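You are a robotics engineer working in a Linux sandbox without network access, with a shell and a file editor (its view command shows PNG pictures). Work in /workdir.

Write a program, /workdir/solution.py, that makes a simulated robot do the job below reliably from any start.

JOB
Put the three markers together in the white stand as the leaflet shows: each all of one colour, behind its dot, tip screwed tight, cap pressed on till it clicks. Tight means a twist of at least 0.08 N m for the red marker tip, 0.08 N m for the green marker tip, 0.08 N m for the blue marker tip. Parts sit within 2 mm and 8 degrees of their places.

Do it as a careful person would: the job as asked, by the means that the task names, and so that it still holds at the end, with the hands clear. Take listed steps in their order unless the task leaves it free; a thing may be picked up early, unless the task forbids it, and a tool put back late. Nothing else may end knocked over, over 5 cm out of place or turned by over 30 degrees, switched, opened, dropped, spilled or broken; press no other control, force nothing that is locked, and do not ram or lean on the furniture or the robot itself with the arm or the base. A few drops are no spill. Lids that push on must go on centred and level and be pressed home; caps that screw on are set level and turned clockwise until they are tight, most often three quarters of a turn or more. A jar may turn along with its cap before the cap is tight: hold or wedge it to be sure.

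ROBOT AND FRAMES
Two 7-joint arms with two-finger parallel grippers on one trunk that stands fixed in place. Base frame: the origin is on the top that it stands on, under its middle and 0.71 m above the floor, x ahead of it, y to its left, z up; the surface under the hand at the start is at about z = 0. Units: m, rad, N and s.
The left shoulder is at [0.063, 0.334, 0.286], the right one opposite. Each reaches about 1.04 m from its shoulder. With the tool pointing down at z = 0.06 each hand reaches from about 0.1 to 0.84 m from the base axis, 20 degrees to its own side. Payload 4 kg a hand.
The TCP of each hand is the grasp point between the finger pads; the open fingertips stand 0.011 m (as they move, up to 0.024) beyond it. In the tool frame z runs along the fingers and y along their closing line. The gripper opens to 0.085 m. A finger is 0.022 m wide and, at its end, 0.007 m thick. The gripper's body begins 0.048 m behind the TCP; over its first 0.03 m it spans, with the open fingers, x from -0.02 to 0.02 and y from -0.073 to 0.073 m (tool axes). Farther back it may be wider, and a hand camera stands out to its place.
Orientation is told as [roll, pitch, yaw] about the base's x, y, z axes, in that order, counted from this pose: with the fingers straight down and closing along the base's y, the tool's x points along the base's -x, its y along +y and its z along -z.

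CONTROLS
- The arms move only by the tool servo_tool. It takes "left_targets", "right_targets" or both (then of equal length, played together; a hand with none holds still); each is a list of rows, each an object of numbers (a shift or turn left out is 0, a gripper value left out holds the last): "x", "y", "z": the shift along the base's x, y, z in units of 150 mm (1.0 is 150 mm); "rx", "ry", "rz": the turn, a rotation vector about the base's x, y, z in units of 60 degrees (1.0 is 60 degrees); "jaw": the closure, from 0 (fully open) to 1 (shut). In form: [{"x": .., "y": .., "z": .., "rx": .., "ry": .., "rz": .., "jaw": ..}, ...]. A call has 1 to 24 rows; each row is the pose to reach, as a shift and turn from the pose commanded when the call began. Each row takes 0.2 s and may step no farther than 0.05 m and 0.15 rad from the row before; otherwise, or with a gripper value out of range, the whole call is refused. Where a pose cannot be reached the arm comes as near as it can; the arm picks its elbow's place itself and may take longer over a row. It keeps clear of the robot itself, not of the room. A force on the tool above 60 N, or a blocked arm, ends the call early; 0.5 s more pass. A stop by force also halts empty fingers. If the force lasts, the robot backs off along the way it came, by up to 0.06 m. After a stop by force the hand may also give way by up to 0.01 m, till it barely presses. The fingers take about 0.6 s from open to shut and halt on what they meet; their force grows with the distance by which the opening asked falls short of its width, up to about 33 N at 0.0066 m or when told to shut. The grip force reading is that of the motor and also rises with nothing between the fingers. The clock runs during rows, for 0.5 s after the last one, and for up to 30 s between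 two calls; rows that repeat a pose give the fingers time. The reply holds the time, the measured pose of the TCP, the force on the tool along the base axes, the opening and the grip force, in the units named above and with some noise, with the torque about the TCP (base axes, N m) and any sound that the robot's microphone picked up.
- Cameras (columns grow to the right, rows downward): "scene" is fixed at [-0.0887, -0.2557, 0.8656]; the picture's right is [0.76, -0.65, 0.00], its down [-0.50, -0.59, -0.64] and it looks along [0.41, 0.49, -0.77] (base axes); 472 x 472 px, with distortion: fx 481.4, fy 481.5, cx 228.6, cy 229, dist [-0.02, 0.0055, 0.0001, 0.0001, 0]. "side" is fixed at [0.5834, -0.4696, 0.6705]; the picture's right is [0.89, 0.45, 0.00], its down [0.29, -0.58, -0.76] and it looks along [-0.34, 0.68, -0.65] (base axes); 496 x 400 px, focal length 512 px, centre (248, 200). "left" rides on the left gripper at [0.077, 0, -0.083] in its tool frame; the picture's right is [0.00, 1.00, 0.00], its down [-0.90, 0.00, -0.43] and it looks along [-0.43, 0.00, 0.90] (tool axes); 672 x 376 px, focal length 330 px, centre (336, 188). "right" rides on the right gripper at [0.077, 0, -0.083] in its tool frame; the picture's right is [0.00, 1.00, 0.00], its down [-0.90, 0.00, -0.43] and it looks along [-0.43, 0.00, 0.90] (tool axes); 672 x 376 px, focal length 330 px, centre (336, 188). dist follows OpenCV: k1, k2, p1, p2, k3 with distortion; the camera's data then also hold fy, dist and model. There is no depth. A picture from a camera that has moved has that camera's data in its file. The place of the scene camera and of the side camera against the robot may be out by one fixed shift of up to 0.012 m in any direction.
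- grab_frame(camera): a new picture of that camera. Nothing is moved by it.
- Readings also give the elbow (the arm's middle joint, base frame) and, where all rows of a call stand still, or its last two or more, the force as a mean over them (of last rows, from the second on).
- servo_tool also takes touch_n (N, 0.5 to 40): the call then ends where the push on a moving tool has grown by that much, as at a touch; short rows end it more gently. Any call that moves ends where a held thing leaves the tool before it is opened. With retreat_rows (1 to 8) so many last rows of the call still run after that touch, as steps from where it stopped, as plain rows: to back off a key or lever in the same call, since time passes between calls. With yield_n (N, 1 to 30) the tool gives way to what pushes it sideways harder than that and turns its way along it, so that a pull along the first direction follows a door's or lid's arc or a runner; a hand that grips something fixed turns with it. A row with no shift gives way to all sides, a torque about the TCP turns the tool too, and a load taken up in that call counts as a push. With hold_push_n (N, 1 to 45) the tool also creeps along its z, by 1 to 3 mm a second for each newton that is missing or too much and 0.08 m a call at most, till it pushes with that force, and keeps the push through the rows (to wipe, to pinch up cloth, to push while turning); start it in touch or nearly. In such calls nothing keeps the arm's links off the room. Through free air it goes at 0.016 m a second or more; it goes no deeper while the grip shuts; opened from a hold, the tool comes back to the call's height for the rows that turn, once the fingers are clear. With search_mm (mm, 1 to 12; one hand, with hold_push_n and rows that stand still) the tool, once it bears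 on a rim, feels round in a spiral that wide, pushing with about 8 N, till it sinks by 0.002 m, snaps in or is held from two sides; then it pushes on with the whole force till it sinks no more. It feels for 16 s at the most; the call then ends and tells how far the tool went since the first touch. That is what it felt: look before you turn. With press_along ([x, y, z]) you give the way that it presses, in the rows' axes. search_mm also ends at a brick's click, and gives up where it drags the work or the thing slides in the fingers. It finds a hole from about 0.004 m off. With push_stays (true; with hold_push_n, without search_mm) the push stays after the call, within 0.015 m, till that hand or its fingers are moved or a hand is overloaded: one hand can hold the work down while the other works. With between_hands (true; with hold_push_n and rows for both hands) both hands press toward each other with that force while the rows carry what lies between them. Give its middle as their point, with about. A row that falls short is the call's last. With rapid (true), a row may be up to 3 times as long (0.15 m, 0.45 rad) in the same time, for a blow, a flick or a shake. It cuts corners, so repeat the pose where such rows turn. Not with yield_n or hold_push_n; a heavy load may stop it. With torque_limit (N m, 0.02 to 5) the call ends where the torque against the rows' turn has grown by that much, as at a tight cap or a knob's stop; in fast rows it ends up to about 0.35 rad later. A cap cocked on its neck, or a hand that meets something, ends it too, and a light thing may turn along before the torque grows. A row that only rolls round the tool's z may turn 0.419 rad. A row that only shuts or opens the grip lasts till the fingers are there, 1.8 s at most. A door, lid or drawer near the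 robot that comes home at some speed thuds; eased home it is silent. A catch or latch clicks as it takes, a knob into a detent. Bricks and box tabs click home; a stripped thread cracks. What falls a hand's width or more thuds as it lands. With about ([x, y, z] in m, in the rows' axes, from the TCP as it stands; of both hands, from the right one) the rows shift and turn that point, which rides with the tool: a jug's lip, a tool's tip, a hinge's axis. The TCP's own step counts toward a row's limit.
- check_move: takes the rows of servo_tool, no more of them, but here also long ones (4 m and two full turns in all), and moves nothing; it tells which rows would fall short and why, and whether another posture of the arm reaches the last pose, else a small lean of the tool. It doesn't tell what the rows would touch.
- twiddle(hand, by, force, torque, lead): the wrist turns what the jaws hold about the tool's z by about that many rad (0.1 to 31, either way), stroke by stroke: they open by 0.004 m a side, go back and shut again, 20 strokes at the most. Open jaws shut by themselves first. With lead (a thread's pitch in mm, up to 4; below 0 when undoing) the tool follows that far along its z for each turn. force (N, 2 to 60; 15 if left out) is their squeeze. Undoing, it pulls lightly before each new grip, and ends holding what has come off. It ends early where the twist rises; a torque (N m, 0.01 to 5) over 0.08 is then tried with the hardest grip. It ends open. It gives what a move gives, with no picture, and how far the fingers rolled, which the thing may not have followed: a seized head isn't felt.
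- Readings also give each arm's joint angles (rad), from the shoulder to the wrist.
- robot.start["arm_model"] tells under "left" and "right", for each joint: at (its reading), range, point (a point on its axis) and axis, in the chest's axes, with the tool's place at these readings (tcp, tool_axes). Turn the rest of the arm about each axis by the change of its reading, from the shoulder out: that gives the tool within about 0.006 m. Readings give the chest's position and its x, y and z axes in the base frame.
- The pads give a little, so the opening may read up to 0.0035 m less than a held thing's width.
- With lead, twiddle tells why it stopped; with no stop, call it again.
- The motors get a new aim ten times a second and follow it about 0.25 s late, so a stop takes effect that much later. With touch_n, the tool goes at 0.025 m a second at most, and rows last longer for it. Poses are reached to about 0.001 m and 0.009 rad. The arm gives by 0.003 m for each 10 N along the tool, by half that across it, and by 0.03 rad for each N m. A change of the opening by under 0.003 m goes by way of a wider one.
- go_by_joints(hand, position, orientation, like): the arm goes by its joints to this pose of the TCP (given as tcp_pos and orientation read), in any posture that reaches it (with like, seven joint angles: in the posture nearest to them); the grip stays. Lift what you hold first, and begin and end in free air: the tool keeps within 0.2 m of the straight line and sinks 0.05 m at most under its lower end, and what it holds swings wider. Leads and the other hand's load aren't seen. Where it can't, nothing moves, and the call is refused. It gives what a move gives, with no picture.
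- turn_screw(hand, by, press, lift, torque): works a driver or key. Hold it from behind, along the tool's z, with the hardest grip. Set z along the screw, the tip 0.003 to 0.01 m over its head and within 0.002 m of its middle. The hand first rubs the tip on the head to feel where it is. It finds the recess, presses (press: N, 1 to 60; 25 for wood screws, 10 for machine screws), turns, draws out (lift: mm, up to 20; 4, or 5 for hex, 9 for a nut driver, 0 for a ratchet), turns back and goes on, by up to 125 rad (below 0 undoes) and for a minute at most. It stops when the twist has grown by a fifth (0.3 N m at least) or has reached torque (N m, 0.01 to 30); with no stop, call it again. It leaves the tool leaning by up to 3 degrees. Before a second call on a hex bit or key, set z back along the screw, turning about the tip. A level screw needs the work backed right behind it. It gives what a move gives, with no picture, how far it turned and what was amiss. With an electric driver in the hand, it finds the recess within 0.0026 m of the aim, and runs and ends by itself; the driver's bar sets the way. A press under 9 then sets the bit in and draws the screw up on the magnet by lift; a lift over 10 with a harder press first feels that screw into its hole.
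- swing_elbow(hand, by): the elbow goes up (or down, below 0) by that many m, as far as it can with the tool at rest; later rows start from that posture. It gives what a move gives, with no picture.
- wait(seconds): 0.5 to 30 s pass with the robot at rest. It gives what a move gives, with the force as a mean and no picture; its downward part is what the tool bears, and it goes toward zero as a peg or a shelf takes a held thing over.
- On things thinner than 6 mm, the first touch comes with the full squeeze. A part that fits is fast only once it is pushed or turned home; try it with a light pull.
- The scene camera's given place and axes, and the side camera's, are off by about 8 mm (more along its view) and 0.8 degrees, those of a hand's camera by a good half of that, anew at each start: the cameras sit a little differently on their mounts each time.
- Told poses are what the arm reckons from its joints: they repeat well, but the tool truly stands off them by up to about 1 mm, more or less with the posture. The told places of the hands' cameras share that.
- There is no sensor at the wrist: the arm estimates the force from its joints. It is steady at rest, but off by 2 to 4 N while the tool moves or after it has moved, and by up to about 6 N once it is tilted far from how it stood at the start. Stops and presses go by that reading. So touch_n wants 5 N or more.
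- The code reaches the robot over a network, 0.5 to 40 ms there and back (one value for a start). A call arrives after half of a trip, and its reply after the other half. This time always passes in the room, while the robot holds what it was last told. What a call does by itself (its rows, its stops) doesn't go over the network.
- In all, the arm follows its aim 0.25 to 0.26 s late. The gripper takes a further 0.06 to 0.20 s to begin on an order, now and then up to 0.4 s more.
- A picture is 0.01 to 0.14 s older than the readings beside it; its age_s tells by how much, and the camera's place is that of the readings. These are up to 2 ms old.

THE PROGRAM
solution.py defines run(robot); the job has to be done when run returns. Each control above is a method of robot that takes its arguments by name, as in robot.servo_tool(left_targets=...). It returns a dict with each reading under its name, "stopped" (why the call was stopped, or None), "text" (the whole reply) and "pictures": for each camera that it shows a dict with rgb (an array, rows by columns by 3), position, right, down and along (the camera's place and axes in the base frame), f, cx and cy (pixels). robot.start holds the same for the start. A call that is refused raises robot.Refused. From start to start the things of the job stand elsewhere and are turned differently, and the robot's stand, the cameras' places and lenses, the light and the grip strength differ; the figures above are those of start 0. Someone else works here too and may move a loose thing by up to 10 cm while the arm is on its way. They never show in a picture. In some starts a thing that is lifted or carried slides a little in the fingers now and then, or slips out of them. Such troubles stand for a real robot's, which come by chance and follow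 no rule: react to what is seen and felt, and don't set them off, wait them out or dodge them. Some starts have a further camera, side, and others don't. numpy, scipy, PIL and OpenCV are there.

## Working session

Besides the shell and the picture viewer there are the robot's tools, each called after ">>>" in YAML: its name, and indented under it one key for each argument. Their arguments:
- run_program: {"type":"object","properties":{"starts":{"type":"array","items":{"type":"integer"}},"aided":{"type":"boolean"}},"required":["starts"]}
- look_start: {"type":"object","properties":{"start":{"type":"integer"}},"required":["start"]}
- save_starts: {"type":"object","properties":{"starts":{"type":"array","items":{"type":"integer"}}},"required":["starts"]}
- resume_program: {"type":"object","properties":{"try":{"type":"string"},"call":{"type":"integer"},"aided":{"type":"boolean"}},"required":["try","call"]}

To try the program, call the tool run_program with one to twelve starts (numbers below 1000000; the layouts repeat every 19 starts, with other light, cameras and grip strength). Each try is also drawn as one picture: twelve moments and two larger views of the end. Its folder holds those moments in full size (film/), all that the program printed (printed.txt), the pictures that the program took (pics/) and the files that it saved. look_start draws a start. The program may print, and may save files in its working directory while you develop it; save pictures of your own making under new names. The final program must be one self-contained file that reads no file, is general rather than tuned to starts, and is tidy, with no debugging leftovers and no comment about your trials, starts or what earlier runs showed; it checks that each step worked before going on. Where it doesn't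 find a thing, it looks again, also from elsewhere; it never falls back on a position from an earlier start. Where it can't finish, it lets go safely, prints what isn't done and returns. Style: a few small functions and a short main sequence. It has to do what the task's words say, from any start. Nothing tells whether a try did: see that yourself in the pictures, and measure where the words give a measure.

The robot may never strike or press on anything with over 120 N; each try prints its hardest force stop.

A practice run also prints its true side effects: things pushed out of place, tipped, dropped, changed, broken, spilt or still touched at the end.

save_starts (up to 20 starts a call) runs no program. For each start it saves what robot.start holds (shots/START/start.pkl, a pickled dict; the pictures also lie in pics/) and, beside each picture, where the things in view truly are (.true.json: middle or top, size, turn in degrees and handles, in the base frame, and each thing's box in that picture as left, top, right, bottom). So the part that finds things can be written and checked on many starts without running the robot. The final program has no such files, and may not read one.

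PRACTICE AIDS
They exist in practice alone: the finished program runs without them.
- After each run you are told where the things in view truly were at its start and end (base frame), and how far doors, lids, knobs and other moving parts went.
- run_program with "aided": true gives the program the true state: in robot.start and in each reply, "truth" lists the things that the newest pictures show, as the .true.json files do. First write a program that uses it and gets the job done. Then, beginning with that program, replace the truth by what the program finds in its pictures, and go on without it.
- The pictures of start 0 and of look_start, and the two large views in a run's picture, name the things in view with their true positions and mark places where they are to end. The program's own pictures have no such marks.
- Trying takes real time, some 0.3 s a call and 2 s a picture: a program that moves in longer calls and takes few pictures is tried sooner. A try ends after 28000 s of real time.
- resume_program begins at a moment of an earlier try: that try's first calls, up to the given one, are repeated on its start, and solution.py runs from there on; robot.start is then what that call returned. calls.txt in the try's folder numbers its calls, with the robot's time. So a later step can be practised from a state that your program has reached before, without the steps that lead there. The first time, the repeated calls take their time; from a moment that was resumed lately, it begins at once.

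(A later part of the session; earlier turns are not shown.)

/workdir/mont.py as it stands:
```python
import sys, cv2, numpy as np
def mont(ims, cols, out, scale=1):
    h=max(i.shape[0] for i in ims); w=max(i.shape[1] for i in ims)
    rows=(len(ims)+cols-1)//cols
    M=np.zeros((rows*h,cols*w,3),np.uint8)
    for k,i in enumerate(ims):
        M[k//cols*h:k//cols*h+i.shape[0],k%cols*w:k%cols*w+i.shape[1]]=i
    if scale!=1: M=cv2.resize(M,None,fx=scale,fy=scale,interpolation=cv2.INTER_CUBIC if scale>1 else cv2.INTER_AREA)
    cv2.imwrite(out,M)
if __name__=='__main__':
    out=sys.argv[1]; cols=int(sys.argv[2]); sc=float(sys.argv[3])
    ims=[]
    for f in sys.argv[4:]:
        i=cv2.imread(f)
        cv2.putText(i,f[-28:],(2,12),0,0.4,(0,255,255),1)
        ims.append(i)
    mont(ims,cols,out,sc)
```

View /workdir/tmp/a.png

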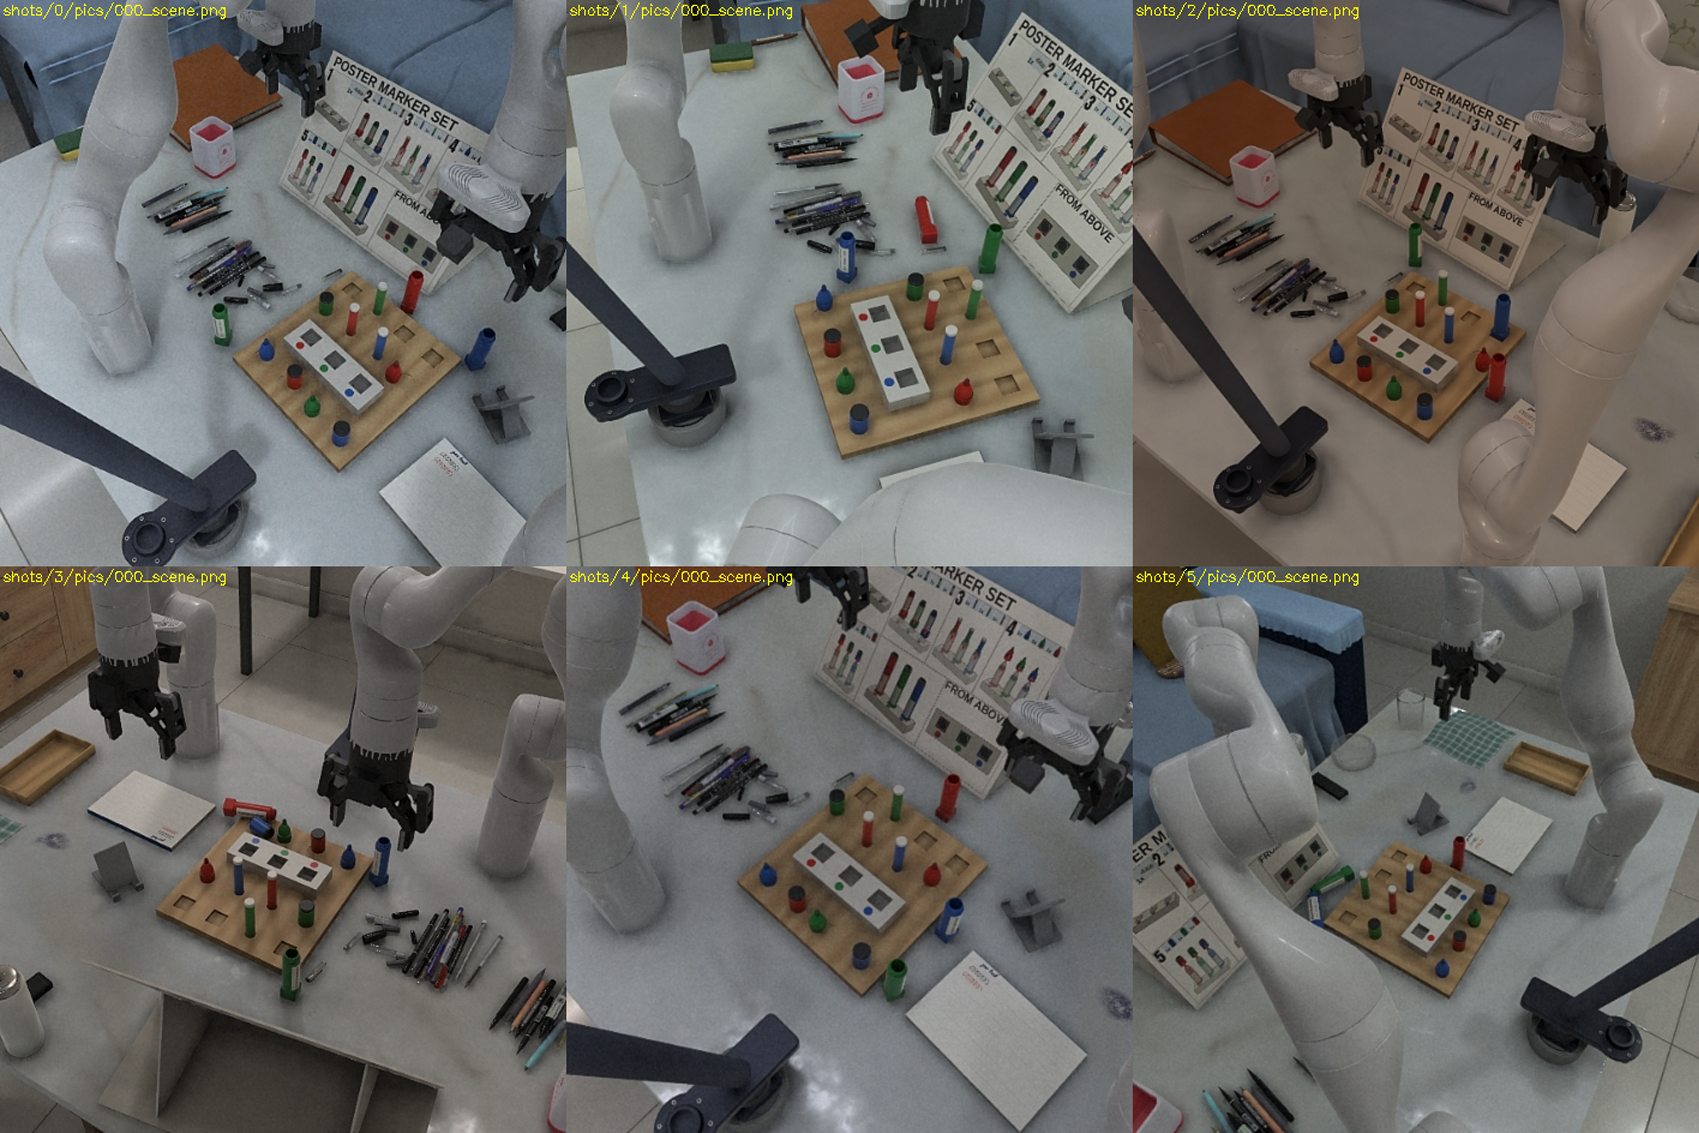

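View /workdir/tmp/b.png

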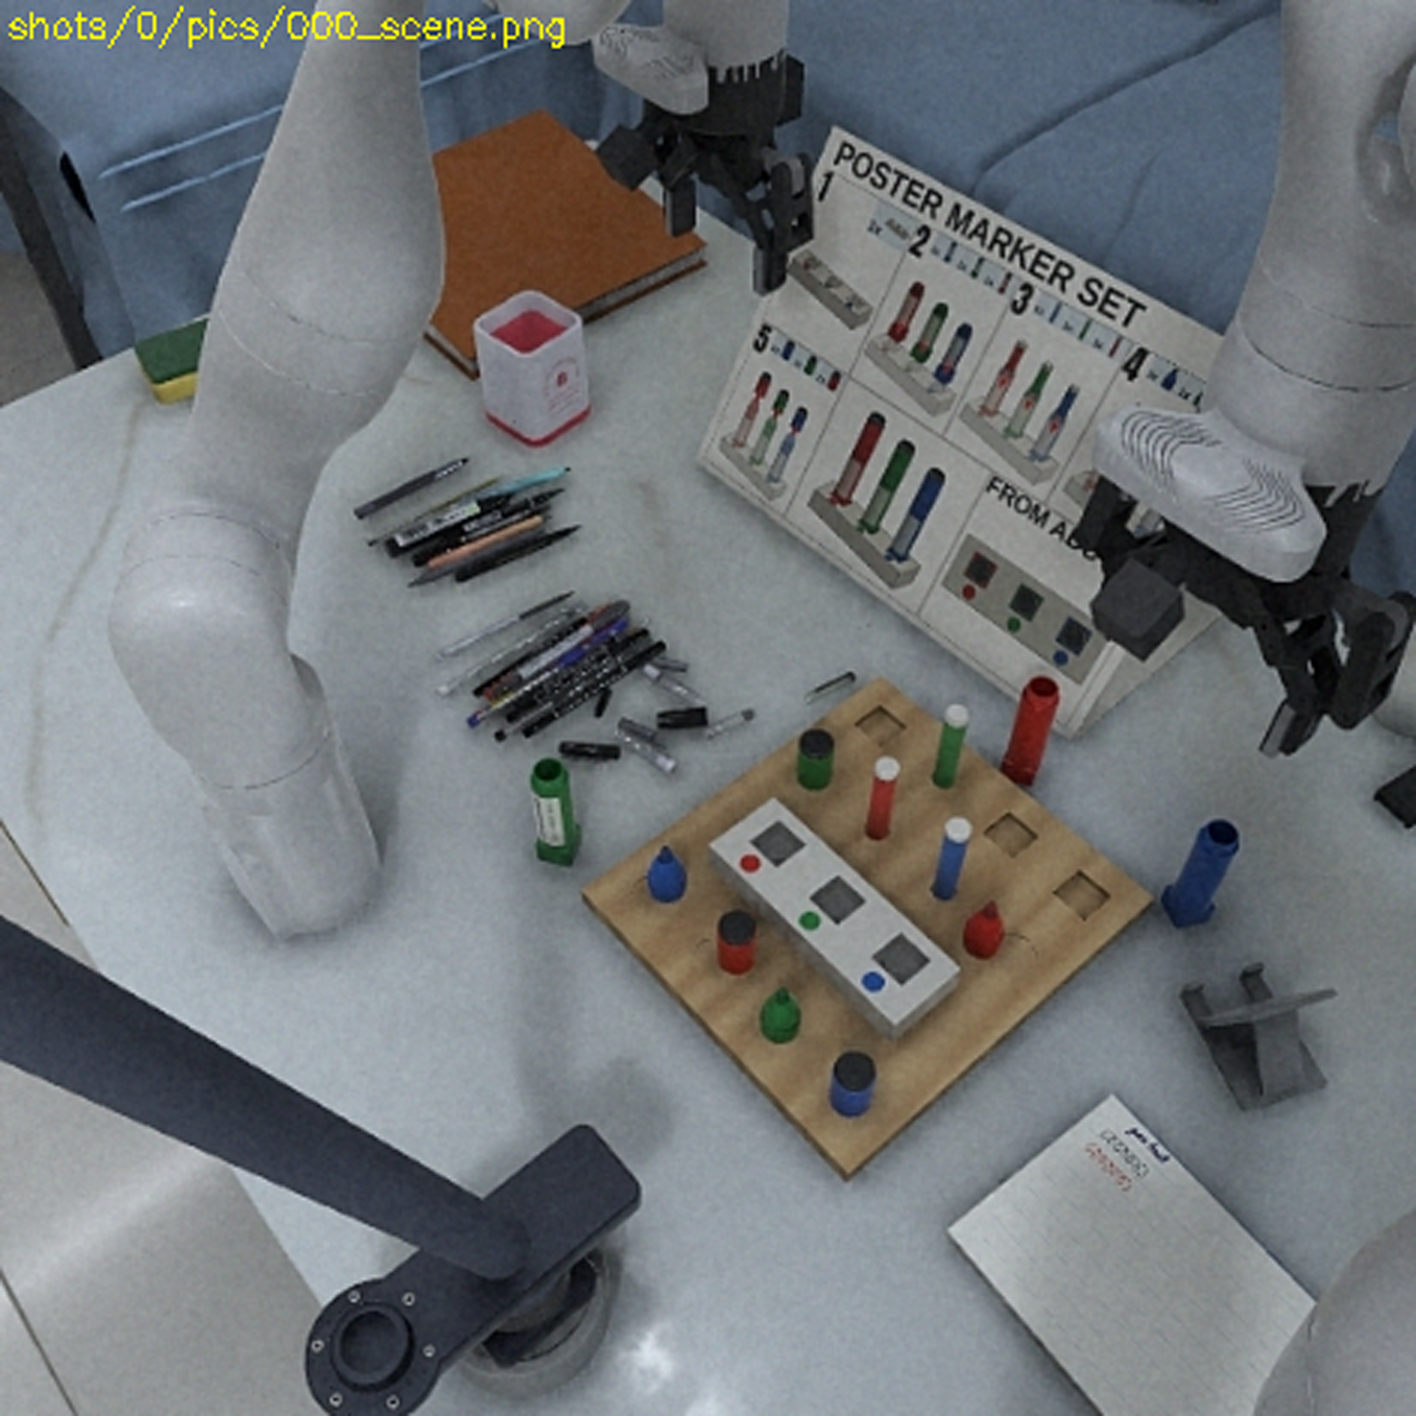

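```bash
cd /workdir; cat > truth.py <<'E'
import json,glob
def truth(s):
    T={}
    for f in sorted(glob.glob(f'/workdir/shots/{s}/pics/*.true.json')):
        for t in json.load(open(f))['things']: T[t['name']]=t
    return T
E
python3 -c "
from truth import *
import pickle
for s in range(19):
    T=truth(s)
    st=pickle.load(open(f'shots/{s}/start.pkl','rb'))
    print('START',s,list(st['pictures']),st['left_tcp_pos'],st['right_tcp_pos'],st['chest position'], st['left_orientation'],st['right_orientation'])
    for n in sorted(T):
        t=T[n]
        print('  %-28s'%n,t['centre'],t['yaw'],t['tilt'],t['foot_top_z'],{k:v for k,v in t.items() if k not in('name','centre','yaw','tilt','foot_top_z','box','size')} or '')
"
```

```text
START 0 ['scene', 'right', 'left', 'side'] [0.4928, 0.3877, 0.2886] [0.3667, -0.0834, 0.3568] [0.0001, -0.0002, 0.2858] [0.0, 0.0, 0.0] [0.0, 0.0, 0.0]
  blue gel pen cap             [0.35, 0.365, 0.009] -89.0 91 [0.004, 0.015] 
  blue ink cartridge           [0.377, 0.028, 0.049] -90.0 0 [0.005, 0.093] 
  blue marker barrel           [0.497, -0.086, 0.049] 155.0 0 [0.0, 0.097] 
  blue marker cap              [0.225, -0.036, 0.035] -90.0 0 [0.014, 0.056] 
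  blue marker tip              [0.236, 0.153, 0.04] 46.0 0 [0.016, 0.065] 
  green ink cartridge          [0.445, 0.092, 0.049] -90.0 0 [0.005, 0.093] 
  green marker barrel          [0.204, 0.234, 0.049] -57.0 0 [0.0, 0.097] 
  green marker cap             [0.377, 0.156, 0.035] -90.0 0 [0.014, 0.056] 
  green marker tip             [0.225, 0.028, 0.038] -90.0 0 [0.014, 0.063] 
  long grey twin marker cap    [0.363, 0.377, 0.012] -88.0 90 [0.006, 0.018] 
  marker leaflet               [0.64, 0.27, 0.133] -89.0 0 [0.0, 0.265] 
  marker stand                 [0.299, 0.06, 0.029] -90.0 0 [0.016, 0.042] 
  red ink cartridge            [0.377, 0.092, 0.049] -90.0 0 [0.005, 0.093] 
  red marker barrel            [0.503, 0.067, 0.049] 114.0 0 [0.0, 0.097] 
  red marker cap               [0.236, 0.082, 0.037] 61.0 0 [0.016, 0.058] 
  red marker tip               [0.366, -0.016, 0.04] 75.0 0 [0.016, 0.065] 
START 1 ['scene', 'right', 'left', 'side'] [0.364, 0.0944, 0.3678] [0.4671, -0.278, 0.3127] [-0.0001, 0.0, 0.2858] [0.0, 0.0, 0.0] [0.0, -0.002, 0.0]
  blue ink cartridge           [0.369, -0.049, 0.049] -93.0 0 [0.005, 0.093] 
  blue marker barrel           [0.294, 0.162, 0.049] -54.0 0 [0.0, 0.097] 
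  blue marker cap              [0.213, -0.104, 0.035] -93.0 0 [0.014, 0.056] 
  blue marker tip              [0.237, 0.107, 0.04] -179.0 0 [0.016, 0.065] 
  flask lid                    [0.767, -0.138, 0.147] -90.0 0 [0.138, 0.156] 
  green ink cartridge          [0.44, 0.011, 0.049] -93.0 0 [0.005, 0.093] 
  green marker barrel          [0.516, 0.099, 0.049] 159.0 0 [0.0, 0.097] 
  green marker cap             [0.376, 0.079, 0.035] -93.0 0 [0.014, 0.056] 
  green marker tip             [0.217, -0.04, 0.038] -93.0 0 [0.014, 0.063] 
  marker stand                 [0.293, -0.012, 0.029] -93.0 0 [0.016, 0.042] 
  phone stand                  [0.452, -0.223, 0.037] -114.0 0 [0.0, 0.074] 
  red ink cartridge            [0.373, 0.015, 0.049] -93.0 0 [0.005, 0.093] 
  red marker barrel            [0.464, 0.228, 0.013] -105.0 90 [0.0, 0.026] 
  red marker cap               [0.221, 0.024, 0.035] -93.0 0 [0.014, 0.056] 
  red marker tip               [0.365, -0.113, 0.038] -93.0 0 [0.014, 0.063] 
  scribble pad                 [0.275, -0.285, 0.005] -94.0 0 [0.0, 0.01] 
START 2 ['scene', 'right', 'left', 'side'] [0.4038, 0.22, 0.3027] [0.4212, -0.1851, 0.3687] [0.0, -0.0001, 0.2859] [0.004, 0.0, 0.0] [0.002, -0.002, 0.0]
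  blue ink cartridge           [0.377, -0.022, 0.049] -90.0 0 [0.005, 0.093] 
  blue marker barrel           [0.446, -0.086, 0.059] 91.0 0 [0.01, 0.107] 
  blue marker cap              [0.225, -0.086, 0.035] -90.0 0 [0.014, 0.056] 
  blue marker tip              [0.225, 0.106, 0.038] -90.0 0 [0.014, 0.063] 
  frosted gel pen cap          [0.369, 0.187, 0.004] -102.0 90 [-0.003, 0.012] 
  green ink cartridge          [0.445, 0.042, 0.049] -90.0 0 [0.005, 0.093] 
  green marker barrel          [0.515, 0.16, 0.049] 32.0 0 [0.0, 0.097] 
  green marker cap             [0.377, 0.106, 0.035] -90.0 0 [0.014, 0.056] 
  green marker tip             [0.225, -0.022, 0.038] -90.0 0 [0.014, 0.063] 
  marker stand                 [0.299, 0.01, 0.029] -90.0 0 [0.016, 0.042] 
  peach gel pen cap            [0.357, 0.244, 0.005] -170.0 90 [-0.004, 0.013] 
  red ink cartridge            [0.377, 0.042, 0.049] -90.0 0 [0.005, 0.093] 
  red marker barrel            [0.336, -0.149, 0.049] -177.0 0 [0.0, 0.097] 
  red marker cap               [0.225, 0.042, 0.035] -90.0 0 [0.014, 0.056] 
  red marker tip               [0.364, -0.104, 0.04] -100.0 0 [0.016, 0.065] 
  thick marker cap             [0.342, 0.213, 0.007] -125.0 91 [-0.001, 0.015] 
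START 3 ['scene', 'right', 'left', 'side'] [0.4105, 0.208, 0.2936] [0.439, -0.1378, 0.3229] [-0.0001, 0.0, 0.2857] [0.0, -0.003, 0.0] [0.002, 0.0, -0.002]
  blue ink cartridge           [0.377, -0.022, 0.049] -90.0 0 [0.005, 0.093] 
  blue marker barrel           [0.221, 0.164, 0.049] 59.0 0 [0.0, 0.097] 
  blue marker cap              [0.235, -0.062, 0.029] -15.0 90 [0.013, 0.045] 
  blue marker tip              [0.225, 0.106, 0.038] -90.0 0 [0.014, 0.063] 
  frosted gel pen cap          [0.369, 0.187, 0.004] -102.0 90 [-0.003, 0.012] 
  green ink cartridge          [0.445, 0.042, 0.049] -90.0 0 [0.005, 0.093] 
  green marker barrel          [0.502, 0.148, 0.049] -173.0 0 [0.0, 0.097] 
  green marker cap             [0.377, 0.106, 0.035] -90.0 0 [0.014, 0.056] 
  green marker tip             [0.225, -0.022, 0.038] -90.0 0 [0.014, 0.063] 
  marker stand                 [0.299, 0.01, 0.029] -90.0 0 [0.016, 0.042] 
  peach gel pen cap            [0.357, 0.244, 0.005] -170.0 90 [-0.004, 0.013] 
  red ink cartridge            [0.377, 0.042, 0.049] -90.0 0 [0.005, 0.093] 
  red marker barrel            [0.204, -0.107, 0.029] -165.0 89 [0.012, 0.045] 
  red marker cap               [0.218, 0.043, 0.036] -90.0 6 [0.014, 0.058] 
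  red marker tip               [0.377, -0.086, 0.038] -90.0 0 [0.014, 0.063] 
  thick marker cap             [0.342, 0.212, 0.007] -125.0 91 [-0.001, 0.015] 
START 4 ['scene', 'right', 'left', 'side'] [0.5132, 0.3604, 0.2659] [0.4555, -0.0612, 0.2653] [0.0, 0.0, 0.2859] [0.0, 0.0, 0.0] [0.0, 0.0, 0.0]
  blue ink cartridge           [0.377, 0.078, 0.049] -90.0 0 [0.005, 0.093] 
  blue marker barrel           [0.348, -0.043, 0.049] -4.0 0 [0.0, 0.097] 
  blue marker cap              [0.225, 0.014, 0.035] -90.0 0 [0.014, 0.056] 
  blue marker tip              [0.225, 0.206, 0.038] -90.0 0 [0.014, 0.063] 
  green ink cartridge          [0.445, 0.142, 0.049] -90.0 0 [0.005, 0.093] 
  green marker barrel          [0.227, -0.045, 0.049] 61.0 0 [0.0, 0.097] 
  green marker cap             [0.391, 0.221, 0.037] 134.0 0 [0.016, 0.058] 
  green marker tip             [0.222, 0.097, 0.04] -115.0 0 [0.016, 0.065] 
  marker leaflet               [0.683, 0.27, 0.133] -92.0 0 [0.0, 0.265] 
  marker stand                 [0.299, 0.11, 0.029] -90.0 0 [0.016, 0.042] 
  olive gel pen cap            [0.45, 0.264, 0.004] 81.0 90 [-0.002, 0.01] 
  phone stand                  [0.452, -0.123, 0.037] -114.0 0 [0.0, 0.074] 
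  red ink cartridge            [0.377, 0.142, 0.049] -90.0 0 [0.005, 0.093] 
  red marker barrel            [0.515, 0.092, 0.049] 92.0 0 [0.0, 0.097] 
  red marker cap               [0.225, 0.142, 0.035] -90.0 0 [0.014, 0.056] 
  red marker tip               [0.396, 0.026, 0.04] -88.0 0 [0.016, 0.065] 
START 5 ['scene', 'right', 'left', 'side'] [0.5412, 0.0529, 0.3009] [0.4507, -0.4195, 0.2745] [0.0002, -0.0, 0.2859] [0.0, -0.002, 0.0] [0.002, 0.0, -0.002]
  blue ink cartridge           [0.377, -0.122, 0.049] -90.0 0 [0.005, 0.093] 
  blue marker barrel           [0.508, 0.031, 0.013] -135.0 90 [0.0, 0.026] 
  blue marker cap              [0.225, -0.186, 0.035] -90.0 0 [0.014, 0.056] 
  blue marker tip              [0.225, 0.006, 0.038] -90.0 0 [0.014, 0.063] 
  green ink cartridge          [0.445, -0.058, 0.049] -90.0 0 [0.005, 0.093] 
  green marker barrel          [0.529, -0.053, 0.013] 66.0 90 [0.0, 0.026] 
  green marker cap             [0.377, 0.006, 0.035] -90.0 0 [0.014, 0.056] 
  green marker tip             [0.225, -0.122, 0.038] -90.0 0 [0.014, 0.063] 
  marker leaflet               [0.654, 0.092, 0.133] -91.0 0 [0.0, 0.265] 
  marker stand                 [0.287, -0.09, 0.029] -94.0 0 [0.016, 0.042] 
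  olive gel pen cap            [0.446, 0.067, 0.004] 86.0 90 [-0.002, 0.01] 
  phone stand                  [0.452, -0.323, 0.037] -114.0 0 [0.0, 0.074] 
  red ink cartridge            [0.377, -0.058, 0.049] -90.0 0 [0.005, 0.093] 
  red marker barrel            [0.326, -0.236, 0.049] 99.0 0 [0.0, 0.097] 
  red marker cap               [0.225, -0.058, 0.035] -90.0 0 [0.014, 0.056] 
  red marker tip               [0.377, -0.186, 0.038] -90.0 0 [0.014, 0.063] 
START 6 ['scene', 'right', 'left', 'side'] [0.4163, 0.1962, 0.3523] [0.4353, -0.1498, 0.2867] [-0.0001, -0.0002, 0.2857] [0.0, 0.0, 0.0] [-0.002, 0.0, 0.0]
  blue ink cartridge           [0.37, -0.032, 0.049] -91.0 0 [0.005, 0.093] 
  blue marker barrel           [0.328, 0.161, 0.049] 23.0 0 [0.0, 0.097] 
  blue marker cap              [0.225, -0.108, 0.037] -167.0 0 [0.016, 0.058] 
  blue marker tip              [0.221, 0.099, 0.038] -91.0 0 [0.014, 0.063] 
  frosted gel pen cap          [0.369, 0.187, 0.004] -102.0 90 [-0.003, 0.012] 
  green ink cartridge          [0.439, 0.03, 0.049] -91.0 0 [0.005, 0.093] 
  green marker barrel          [0.279, 0.182, 0.049] 79.0 0 [0.0, 0.097] 
  green marker cap             [0.373, 0.096, 0.035] -91.0 0 [0.014, 0.056] 
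  green marker tip             [0.218, -0.029, 0.038] -91.0 0 [0.014, 0.063] 
  marker stand                 [0.293, 0.002, 0.029] -91.0 0 [0.016, 0.042] 
  marker work board            [0.329, 0.001, 0.008] -91.0 0 [0.0, 0.016] 
  phone stand                  [0.452, -0.223, 0.037] -114.0 0 [0.0, 0.074] 
  red ink cartridge            [0.371, 0.032, 0.049] -91.0 0 [0.005, 0.093] 
  red marker barrel            [0.502, 0.109, 0.049] -65.0 0 [0.0, 0.097] 
  red marker cap               [0.21, 0.025, 0.037] 114.0 0 [0.016, 0.058] 
  red marker tip               [0.369, -0.096, 0.038] -91.0 0 [0.014, 0.063] 
START 7 ['scene', 'right', 'left', 'side'] [0.4486, 0.1012, 0.2941] [0.5268, -0.3554, 0.2841] [0.0, -0.0001, 0.2857] [0.0, -0.001, 0.0] [0.0, 0.0, 0.0]
  blue ink cartridge           [0.377, -0.022, 0.049] -90.0 0 [0.005, 0.093] 
  blue marker barrel           [0.514, -0.008, 0.049] 59.0 0 [0.0, 0.097] 
  blue marker cap              [0.206, -0.081, 0.037] -123.0 0 [0.016, 0.058] 
  blue marker tip              [0.225, 0.106, 0.038] -90.0 0 [0.014, 0.063] 
  frosted gel pen cap          [0.369, 0.187, 0.004] -102.0 90 [-0.003, 0.012] 
  green ink cartridge          [0.445, 0.042, 0.049] -90.0 0 [0.005, 0.093] 
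  green marker barrel          [0.511, -0.078, 0.049] -65.0 0 [0.0, 0.097] 
  green marker cap             [0.377, 0.106, 0.035] -90.0 0 [0.014, 0.056] 
  green marker tip             [0.225, -0.022, 0.038] -90.0 0 [0.014, 0.063] 
  marker stand                 [0.299, 0.01, 0.029] -90.0 0 [0.016, 0.042] 
  olive gel pen cap            [0.45, 0.164, 0.004] 81.0 90 [-0.002, 0.01] 
  phone stand                  [0.452, -0.223, 0.037] -114.0 0 [0.0, 0.074] 
  red ink cartridge            [0.377, 0.042, 0.049] -90.0 0 [0.005, 0.093] 
  red marker barrel            [0.51, 0.048, 0.049] 53.0 0 [0.0, 0.097] 
  red marker cap               [0.209, 0.036, 0.037] 1.0 0 [0.016, 0.058] 
  red marker tip               [0.377, -0.086, 0.038] -90.0 0 [0.014, 0.063] 
START 8 ['scene', 'right', 'left', 'side'] [0.4649, 0.2821, 0.3171] [0.3735, -0.0484, 0.3571] [0.0001, 0.0, 0.2857] [0.0, -0.002, 0.0] [0.0, 0.0, -0.002]
  blue ink cartridge           [0.377, 0.078, 0.049] -90.0 0 [0.005, 0.093] 
  blue marker barrel           [0.512, 0.095, 0.049] -94.0 0 [0.0, 0.097] 
  blue marker cap              [0.225, 0.014, 0.035] -90.0 0 [0.014, 0.056] 
  blue marker tip              [0.216, 0.206, 0.04] -121.0 8 [0.013, 0.066] 
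  frosted gel pen cap          [0.369, 0.287, 0.004] -102.0 90 [-0.003, 0.012] 
  green ink cartridge          [0.445, 0.142, 0.049] -90.0 0 [0.005, 0.093] 
  green marker barrel          [0.505, 0.006, 0.049] 143.0 0 [0.0, 0.097] 
  green marker cap             [0.361, 0.213, 0.029] -102.0 88 [0.01, 0.048] 
  green marker tip             [0.225, 0.078, 0.038] -90.0 0 [0.014, 0.063] 
  marker leaflet               [0.658, 0.249, 0.133] -90.0 0 [0.0, 0.265] 
  marker stand                 [0.299, 0.11, 0.029] -90.0 0 [0.016, 0.042] 
  olive gel pen cap            [0.45, 0.264, 0.004] 81.0 90 [-0.002, 0.01] 
  red ink cartridge            [0.377, 0.142, 0.049] -90.0 0 [0.005, 0.093] 
  red marker barrel            [0.298, -0.071, 0.049] -149.0 0 [0.0, 0.097] 
  red marker cap               [0.214, 0.155, 0.037] -144.0 0 [0.016, 0.058] 
  red marker tip               [0.377, 0.014, 0.038] -90.0 0 [0.014, 0.063] 
START 9 ['scene', 'right', 'left', 'side'] [0.4395, 0.1344, 0.3235] [0.4701, -0.273, 0.2687] [-0.0002, -0.0001, 0.2858] [0.002, 0.0, 0.0] [0.0, 0.0, -0.003]
  blue ink cartridge           [0.38, -0.053, 0.049] -90.0 0 [0.005, 0.093] 
  blue marker barrel           [0.446, 0.232, 0.013] -2.0 90 [0.0, 0.026] 
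  blue marker cap              [0.228, -0.117, 0.035] -90.0 0 [0.014, 0.056] 
  blue marker tip              [0.227, 0.075, 0.038] -90.0 0 [0.014, 0.063] 
  green ink cartridge          [0.447, 0.012, 0.049] -90.0 0 [0.005, 0.093] 
  green marker barrel          [0.333, 0.168, 0.049] 159.0 0 [0.0, 0.097] 
  green marker cap             [0.379, 0.075, 0.035] -90.0 0 [0.014, 0.056] 
  green marker tip             [0.21, -0.067, 0.04] -178.0 0 [0.016, 0.065] 
  marker leaflet               [0.659, 0.124, 0.133] -93.0 0 [0.0, 0.265] 
  marker stand                 [0.3, -0.038, 0.029] 91.0 0 [0.016, 0.042] 
  olive gel pen cap            [0.45, 0.164, 0.004] 81.0 90 [-0.002, 0.01] 
  phone stand                  [0.452, -0.223, 0.037] -114.0 0 [0.0, 0.074] 
  red ink cartridge            [0.379, 0.011, 0.049] -90.0 0 [0.005, 0.093] 
  red marker barrel            [0.518, 0.064, 0.049] 107.0 0 [0.0, 0.097] 
  red marker cap               [0.227, 0.011, 0.035] -90.0 0 [0.014, 0.056] 
  red marker tip               [0.38, -0.117, 0.038] -90.0 0 [0.014, 0.063] 
START 10 ['scene', 'right', 'left', 'side'] [0.4562, -0.0548, 0.3696] [0.3481, -0.4886, 0.3654] [0.0001, -0.0001, 0.2857] [0.0, 0.0, 0.0] [0.0, -0.002, 0.0]
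  blue ink cartridge           [0.377, -0.122, 0.049] -90.0 0 [0.005, 0.093] 
  blue marker barrel           [0.43, -0.237, 0.049] -103.0 0 [0.0, 0.097] 
  blue marker cap              [0.225, -0.186, 0.035] -90.0 0 [0.014, 0.056] 
  blue marker tip              [0.225, 0.006, 0.038] -90.0 0 [0.014, 0.063] 
  green ink cartridge          [0.445, -0.058, 0.049] -90.0 0 [0.005, 0.093] 
  green marker barrel          [0.377, -0.265, 0.049] 54.0 0 [0.0, 0.097] 
  green marker cap             [0.377, 0.006, 0.035] -90.0 0 [0.014, 0.056] 
  green marker tip             [0.225, -0.122, 0.038] -90.0 0 [0.014, 0.063] 
  marker leaflet               [0.645, 0.063, 0.133] -88.0 0 [0.0, 0.265] 
  marker stand                 [0.299, -0.09, 0.029] -90.0 0 [0.016, 0.042] 
  marker work board            [0.335, -0.09, 0.008] -90.0 0 [0.0, 0.016] 
  red ink cartridge            [0.377, -0.058, 0.049] -90.0 0 [0.005, 0.093] 
  red marker barrel            [0.286, 0.073, 0.049] -75.0 0 [0.0, 0.097] 
  red marker cap               [0.215, -0.069, 0.037] 34.0 0 [0.016, 0.058] 
  red marker tip               [0.377, -0.186, 0.038] -90.0 0 [0.014, 0.063] 
  scribble pad                 [0.275, -0.385, 0.005] -94.0 0 [0.0, 0.01] 
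START 11 ['scene', 'right', 'left', 'side'] [0.4255, 0.174, 0.3147] [0.425, -0.1761, 0.345] [0.0001, 0.0, 0.2857] [0.002, 0.0, -0.002] [0.002, -0.002, 0.0]
  blue ink cartridge           [0.327, -0.022, 0.049] -90.0 0 [0.005, 0.093] 
  blue marker barrel           [0.15, -0.14, 0.049] 20.0 0 [0.0, 0.097] 
  blue marker cap              [0.175, -0.086, 0.035] -90.0 0 [0.014, 0.056] 
  blue marker tip              [0.175, 0.106, 0.038] -90.0 0 [0.014, 0.063] 
  frosted gel pen cap          [0.362, 0.209, 0.004] -92.0 90 [-0.003, 0.012] 
  green ink cartridge          [0.395, 0.042, 0.049] -90.0 0 [0.005, 0.093] 
  green marker barrel          [0.223, 0.18, 0.049] 88.0 0 [0.0, 0.097] 
  green marker cap             [0.327, 0.106, 0.035] -90.0 0 [0.014, 0.056] 
  green marker tip             [0.175, -0.022, 0.038] -90.0 0 [0.014, 0.063] 
  marker leaflet               [0.6, 0.147, 0.133] -84.0 0 [0.0, 0.265] 
  marker stand                 [0.249, 0.01, 0.029] -90.0 0 [0.016, 0.042] 
  olive gel pen cap            [0.4, 0.164, 0.004] 81.0 90 [-0.002, 0.01] 
  red ink cartridge            [0.327, 0.042, 0.049] -90.0 0 [0.005, 0.093] 
  red marker barrel            [0.395, 0.224, 0.049] -115.0 0 [0.0, 0.097] 
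  red marker cap               [0.175, 0.042, 0.035] -90.0 0 [0.014, 0.056] 
  red marker tip               [0.338, -0.079, 0.04] -172.0 0 [0.016, 0.065] 
START 12 ['scene', 'right', 'left', 'side'] [0.367, 0.4473, 0.3323] [0.3763, -0.005, 0.3443] [0.0001, 0.0001, 0.2858] [0.0, 0.0, 0.0] [0.002, 0.0, 0.0]
  blue gel pen cap             [0.3, 0.415, 0.009] -89.0 91 [0.004, 0.015] 
  blue ink cartridge           [0.327, 0.078, 0.049] -90.0 0 [0.005, 0.093] 
  blue marker barrel           [0.336, 0.348, 0.013] -94.0 90 [0.0, 0.026] 
  blue marker cap              [0.175, 0.014, 0.035] -90.0 0 [0.014, 0.056] 
  blue marker tip              [0.175, 0.206, 0.038] -90.0 0 [0.014, 0.063] 
  green ink cartridge          [0.395, 0.142, 0.049] -90.0 0 [0.005, 0.093] 
  green marker barrel          [0.401, 0.294, 0.049] -112.0 0 [0.0, 0.097] 
  green marker cap             [0.316, 0.199, 0.037] 5.0 0 [0.016, 0.058] 
  green marker tip             [0.175, 0.078, 0.038] -90.0 0 [0.014, 0.063] 
  long grey twin marker cap    [0.313, 0.427, 0.012] -88.0 90 [0.006, 0.018] 
  long red twin marker cap     [0.312, 0.434, 0.005] -88.0 90 [0.0, 0.009] 
  marker stand                 [0.249, 0.11, 0.029] -90.0 0 [0.016, 0.042] 
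  red ink cartridge            [0.327, 0.142, 0.049] -90.0 0 [0.005, 0.093] 
  red marker barrel            [0.459, -0.026, 0.049] -67.0 0 [0.0, 0.097] 
  red marker cap               [0.17, 0.123, 0.037] 137.0 0 [0.016, 0.058] 
  red marker tip               [0.319, -0.001, 0.04] -129.0 0 [0.016, 0.065] 
START 13 ['scene', 'right', 'left', 'side'] [0.4574, 0.0473, 0.3694] [0.4226, -0.4635, 0.3567] [-0.0, -0.0, 0.2858] [0.0, 0.0, 0.0] [-0.002, -0.002, 0.0]
  blue ink cartridge           [0.391, -0.108, 0.049] -90.0 0 [0.005, 0.093] 
  blue marker barrel           [0.217, 0.098, 0.049] 172.0 0 [0.0, 0.097] 
  blue marker cap              [0.239, -0.172, 0.035] -90.0 0 [0.014, 0.056] 
  blue marker tip              [0.239, 0.02, 0.038] -90.0 0 [0.014, 0.063] 
  green ink cartridge          [0.459, -0.044, 0.049] -90.0 0 [0.005, 0.093] 
  green marker barrel          [0.395, -0.235, 0.049] 67.0 0 [0.0, 0.097] 
  green marker cap             [0.391, 0.02, 0.035] -90.0 0 [0.014, 0.056] 
  green marker tip             [0.225, -0.088, 0.04] 72.0 0 [0.016, 0.065] 
  marker leaflet               [0.66, 0.129, 0.133] -82.0 0 [0.0, 0.265] 
  marker stand                 [0.313, -0.076, 0.029] -90.0 0 [0.016, 0.042] 
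  olive gel pen cap            [0.45, 0.064, 0.004] 81.0 90 [-0.002, 0.01] 
  phone stand                  [0.452, -0.323, 0.037] -114.0 0 [0.0, 0.074] 
  red ink cartridge            [0.391, -0.044, 0.049] -90.0 0 [0.005, 0.093] 
  red marker barrel            [0.187, -0.22, 0.013] 130.0 90 [0.0, 0.026] 
  red marker cap               [0.225, -0.032, 0.037] -128.0 0 [0.016, 0.058] 
  red marker tip               [0.391, -0.172, 0.038] -90.0 0 [0.014, 0.063] 
START 14 ['scene', 'right', 'left', 'side'] [0.4884, 0.385, 0.2685] [0.4515, -0.0855, 0.3234] [-0.0001, -0.0, 0.2856] [0.0, -0.002, -0.002] [0.0, 0.0, 0.0]
  blue gel pen cap             [0.35, 0.365, 0.009] -89.0 91 [0.004, 0.015] 
  blue ink cartridge           [0.377, 0.028, 0.049] -90.0 0 [0.005, 0.093] 
  blue marker barrel           [0.42, -0.09, 0.049] -79.0 0 [0.0, 0.097] 
  blue marker cap              [0.225, -0.036, 0.035] -90.0 0 [0.014, 0.056] 
  blue marker tip              [0.225, 0.156, 0.038] -90.0 0 [0.014, 0.063] 
  green ink cartridge          [0.445, 0.092, 0.049] -90.0 0 [0.005, 0.093] 
  green marker barrel          [0.504, 0.197, 0.049] 70.0 0 [0.0, 0.097] 
  green marker cap             [0.377, 0.156, 0.035] -90.0 0 [0.014, 0.056] 
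  green marker tip             [0.225, 0.028, 0.038] -90.0 0 [0.014, 0.063] 
  long grey twin marker cap    [0.363, 0.377, 0.012] -88.0 90 [0.006, 0.018] 
  long red twin marker cap     [0.362, 0.384, 0.005] -88.0 90 [0.0, 0.009] 
  marker stand                 [0.299, 0.06, 0.029] -90.0 0 [0.016, 0.042] 
  red ink cartridge            [0.377, 0.092, 0.049] -90.0 0 [0.005, 0.093] 
  red marker barrel            [0.507, 0.033, 0.049] -145.0 0 [0.0, 0.097] 
  red marker cap               [0.232, 0.079, 0.037] -47.0 0 [0.016, 0.058] 
  red marker tip               [0.364, -0.023, 0.04] 105.0 0 [0.016, 0.065] 
START 15 ['scene', 'right', 'left', 'side'] [0.4603, 0.2879, 0.2739] [0.4469, -0.1078, 0.2739] [-0.0001, 0.0001, 0.2858] [0.0, 0.0, 0.0] [0.0, 0.0, 0.0]
  blue ink cartridge           [0.377, 0.078, 0.049] -90.0 0 [0.005, 0.093] 
  blue marker barrel           [0.502, 0.175, 0.049] 28.0 0 [0.0, 0.097] 
  blue marker cap              [0.205, 0.03, 0.037] -163.0 0 [0.016, 0.058] 
  blue marker tip              [0.225, 0.206, 0.038] -90.0 0 [0.014, 0.063] 
  green ink cartridge          [0.445, 0.142, 0.049] -90.0 0 [0.005, 0.093] 
  green marker barrel          [0.332, -0.036, 0.049] -176.0 0 [0.0, 0.097] 
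  green marker cap             [0.377, 0.206, 0.035] -90.0 0 [0.014, 0.056] 
  green marker tip             [0.225, 0.078, 0.038] -90.0 0 [0.014, 0.063] 
  marker leaflet               [0.66, 0.31, 0.133] -88.0 0 [0.0, 0.265] 
  marker stand                 [0.299, 0.11, 0.029] -90.0 0 [0.016, 0.042] 
  olive gel pen cap            [0.45, 0.264, 0.004] 81.0 90 [-0.002, 0.01] 
  phone stand                  [0.452, -0.123, 0.037] -114.0 0 [0.0, 0.074] 
  red ink cartridge            [0.377, 0.142, 0.049] -90.0 0 [0.005, 0.093] 
  red marker barrel            [0.261, 0.258, 0.049] -31.0 0 [0.0, 0.097] 
  red marker cap               [0.214, 0.155, 0.037] -118.0 0 [0.016, 0.058] 
  red marker tip               [0.377, 0.014, 0.038] -90.0 0 [0.014, 0.063] 
START 16 ['scene', 'right', 'left', 'side'] [0.4067, 0.2144, 0.3676] [0.4164, -0.1955, 0.3474] [-0.0, 0.0001, 0.2858] [0.0, 0.0, 0.0] [0.002, -0.002, 0.0]
  blue ink cartridge           [0.377, -0.022, 0.049] -90.0 0 [0.005, 0.093] 
  blue marker barrel           [0.231, -0.141, 0.049] 175.0 0 [0.0, 0.097] 
  blue marker cap              [0.225, -0.086, 0.035] -90.0 0 [0.014, 0.056] 
  blue marker tip              [0.225, 0.106, 0.038] -90.0 0 [0.014, 0.063] 
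  frosted gel pen cap          [0.369, 0.187, 0.004] -102.0 90 [-0.003, 0.012] 
  green ink cartridge          [0.445, 0.042, 0.049] -90.0 0 [0.005, 0.093] 
  green marker barrel          [0.376, 0.164, 0.049] -102.0 0 [0.0, 0.097] 
  green marker cap             [0.377, 0.106, 0.035] -90.0 0 [0.014, 0.056] 
  green marker tip             [0.226, -0.032, 0.04] 79.0 9 [0.014, 0.066] 
  marker leaflet               [0.64, 0.205, 0.133] -89.0 0 [0.0, 0.265] 
  marker stand                 [0.299, 0.01, 0.029] -90.0 0 [0.016, 0.042] 
  phone stand                  [0.452, -0.223, 0.037] -114.0 0 [0.0, 0.074] 
  red ink cartridge            [0.377, 0.042, 0.049] -90.0 0 [0.005, 0.093] 
  red marker barrel            [0.472, -0.136, 0.049] -1.0 0 [0.0, 0.097] 
  red marker cap               [0.212, 0.041, 0.037] -63.0 11 [0.013, 0.061] 
  red marker tip               [0.359, -0.091, 0.04] -150.0 0 [0.016, 0.065] 
START 17 ['scene', 'right', 'left', 'side'] [0.427, 0.1713, 0.3058] [0.5009, -0.2119, 0.2636] [0.0001, 0.0002, 0.2857] [-0.002, 0.002, 0.002] [-0.002, -0.002, 0.0]
  blue ink cartridge           [0.327, 0.028, 0.049] -90.0 0 [0.005, 0.093] 
  blue marker barrel           [0.453, 0.075, 0.049] -123.0 0 [0.0, 0.097] 
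  blue marker cap              [0.171, -0.022, 0.037] -104.0 0 [0.016, 0.058] 
  blue marker tip              [0.175, 0.156, 0.038] -90.0 0 [0.014, 0.063] 
  flask lid                    [0.717, -0.088, 0.147] -90.0 0 [0.138, 0.156] 
  green ink cartridge          [0.395, 0.092, 0.049] -90.0 0 [0.005, 0.093] 
  green marker barrel          [0.319, -0.125, 0.049] -59.0 0 [0.0, 0.097] 
  green marker cap             [0.327, 0.156, 0.035] -90.0 0 [0.014, 0.056] 
  green marker tip             [0.175, 0.028, 0.038] -90.0 0 [0.014, 0.063] 
  marker leaflet               [0.603, 0.182, 0.133] -92.0 0 [0.0, 0.265] 
  marker stand                 [0.249, 0.06, 0.029] -90.0 0 [0.016, 0.042] 
  phone stand                  [0.402, -0.173, 0.037] -114.0 0 [0.0, 0.074] 
  red ink cartridge            [0.327, 0.092, 0.049] -90.0 0 [0.005, 0.093] 
  red marker barrel            [0.198, -0.062, 0.029] 168.0 90 [0.013, 0.044] 
  red marker cap               [0.182, 0.107, 0.037] -2.0 0 [0.016, 0.058] 
  red marker tip               [0.327, -0.036, 0.038] -90.0 0 [0.014, 0.063] 
START 18 ['scene', 'right', 'left', 'side'] [0.4455, 0.1138, 0.2646] [0.4158, -0.1965, 0.3288] [0.0, -0.0, 0.2856] [0.0, 0.0, 0.0] [0.002, -0.002, 0.0]
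  blue ink cartridge           [0.377, -0.022, 0.049] -90.0 0 [0.005, 0.093] 
  blue marker barrel           [0.306, 0.163, 0.049] -65.0 0 [0.0, 0.097] 
  blue marker cap              [0.225, -0.086, 0.035] -90.0 0 [0.014, 0.056] 
  blue marker tip              [0.225, 0.106, 0.038] -90.0 0 [0.014, 0.063] 
  frosted gel pen cap          [0.369, 0.187, 0.004] -102.0 90 [-0.003, 0.012] 
  green ink cartridge          [0.445, 0.042, 0.049] -90.0 0 [0.005, 0.093] 
  green marker barrel          [0.504, -0.088, 0.049] 118.0 0 [0.0, 0.097] 
  green marker cap             [0.377, 0.106, 0.035] -90.0 0 [0.014, 0.056] 
  green marker tip             [0.225, -0.022, 0.038] -90.0 0 [0.014, 0.063] 
  marker leaflet               [0.632, 0.165, 0.133] -93.0 0 [0.0, 0.265] 
  marker stand                 [0.299, 0.01, 0.029] -90.0 0 [0.016, 0.042] 
  olive gel pen cap            [0.45, 0.164, 0.004] 81.0 90 [-0.002, 0.01] 
  red ink cartridge            [0.377, 0.042, 0.049] -90.0 0 [0.005, 0.093] 
  red marker barrel            [0.202, -0.158, 0.049] -139.0 0 [0.0, 0.097] 
  red marker cap               [0.225, 0.042, 0.035] -90.0 0 [0.014, 0.056] 
  red marker tip               [0.377, -0.086, 0.038] -90.0 0 [0.014, 0.063] 
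```

```bash
cd /workdir; python3 mont.py tmp/a.png 3 1.2 shots/{6,7,8,9,10,11}/pics/000_scene.png; python3 mont.py tmp/b.png 4 1 shots/{12,13,14,15,16,17,18}/pics/000_scene.png
```

```text
(no output)
```

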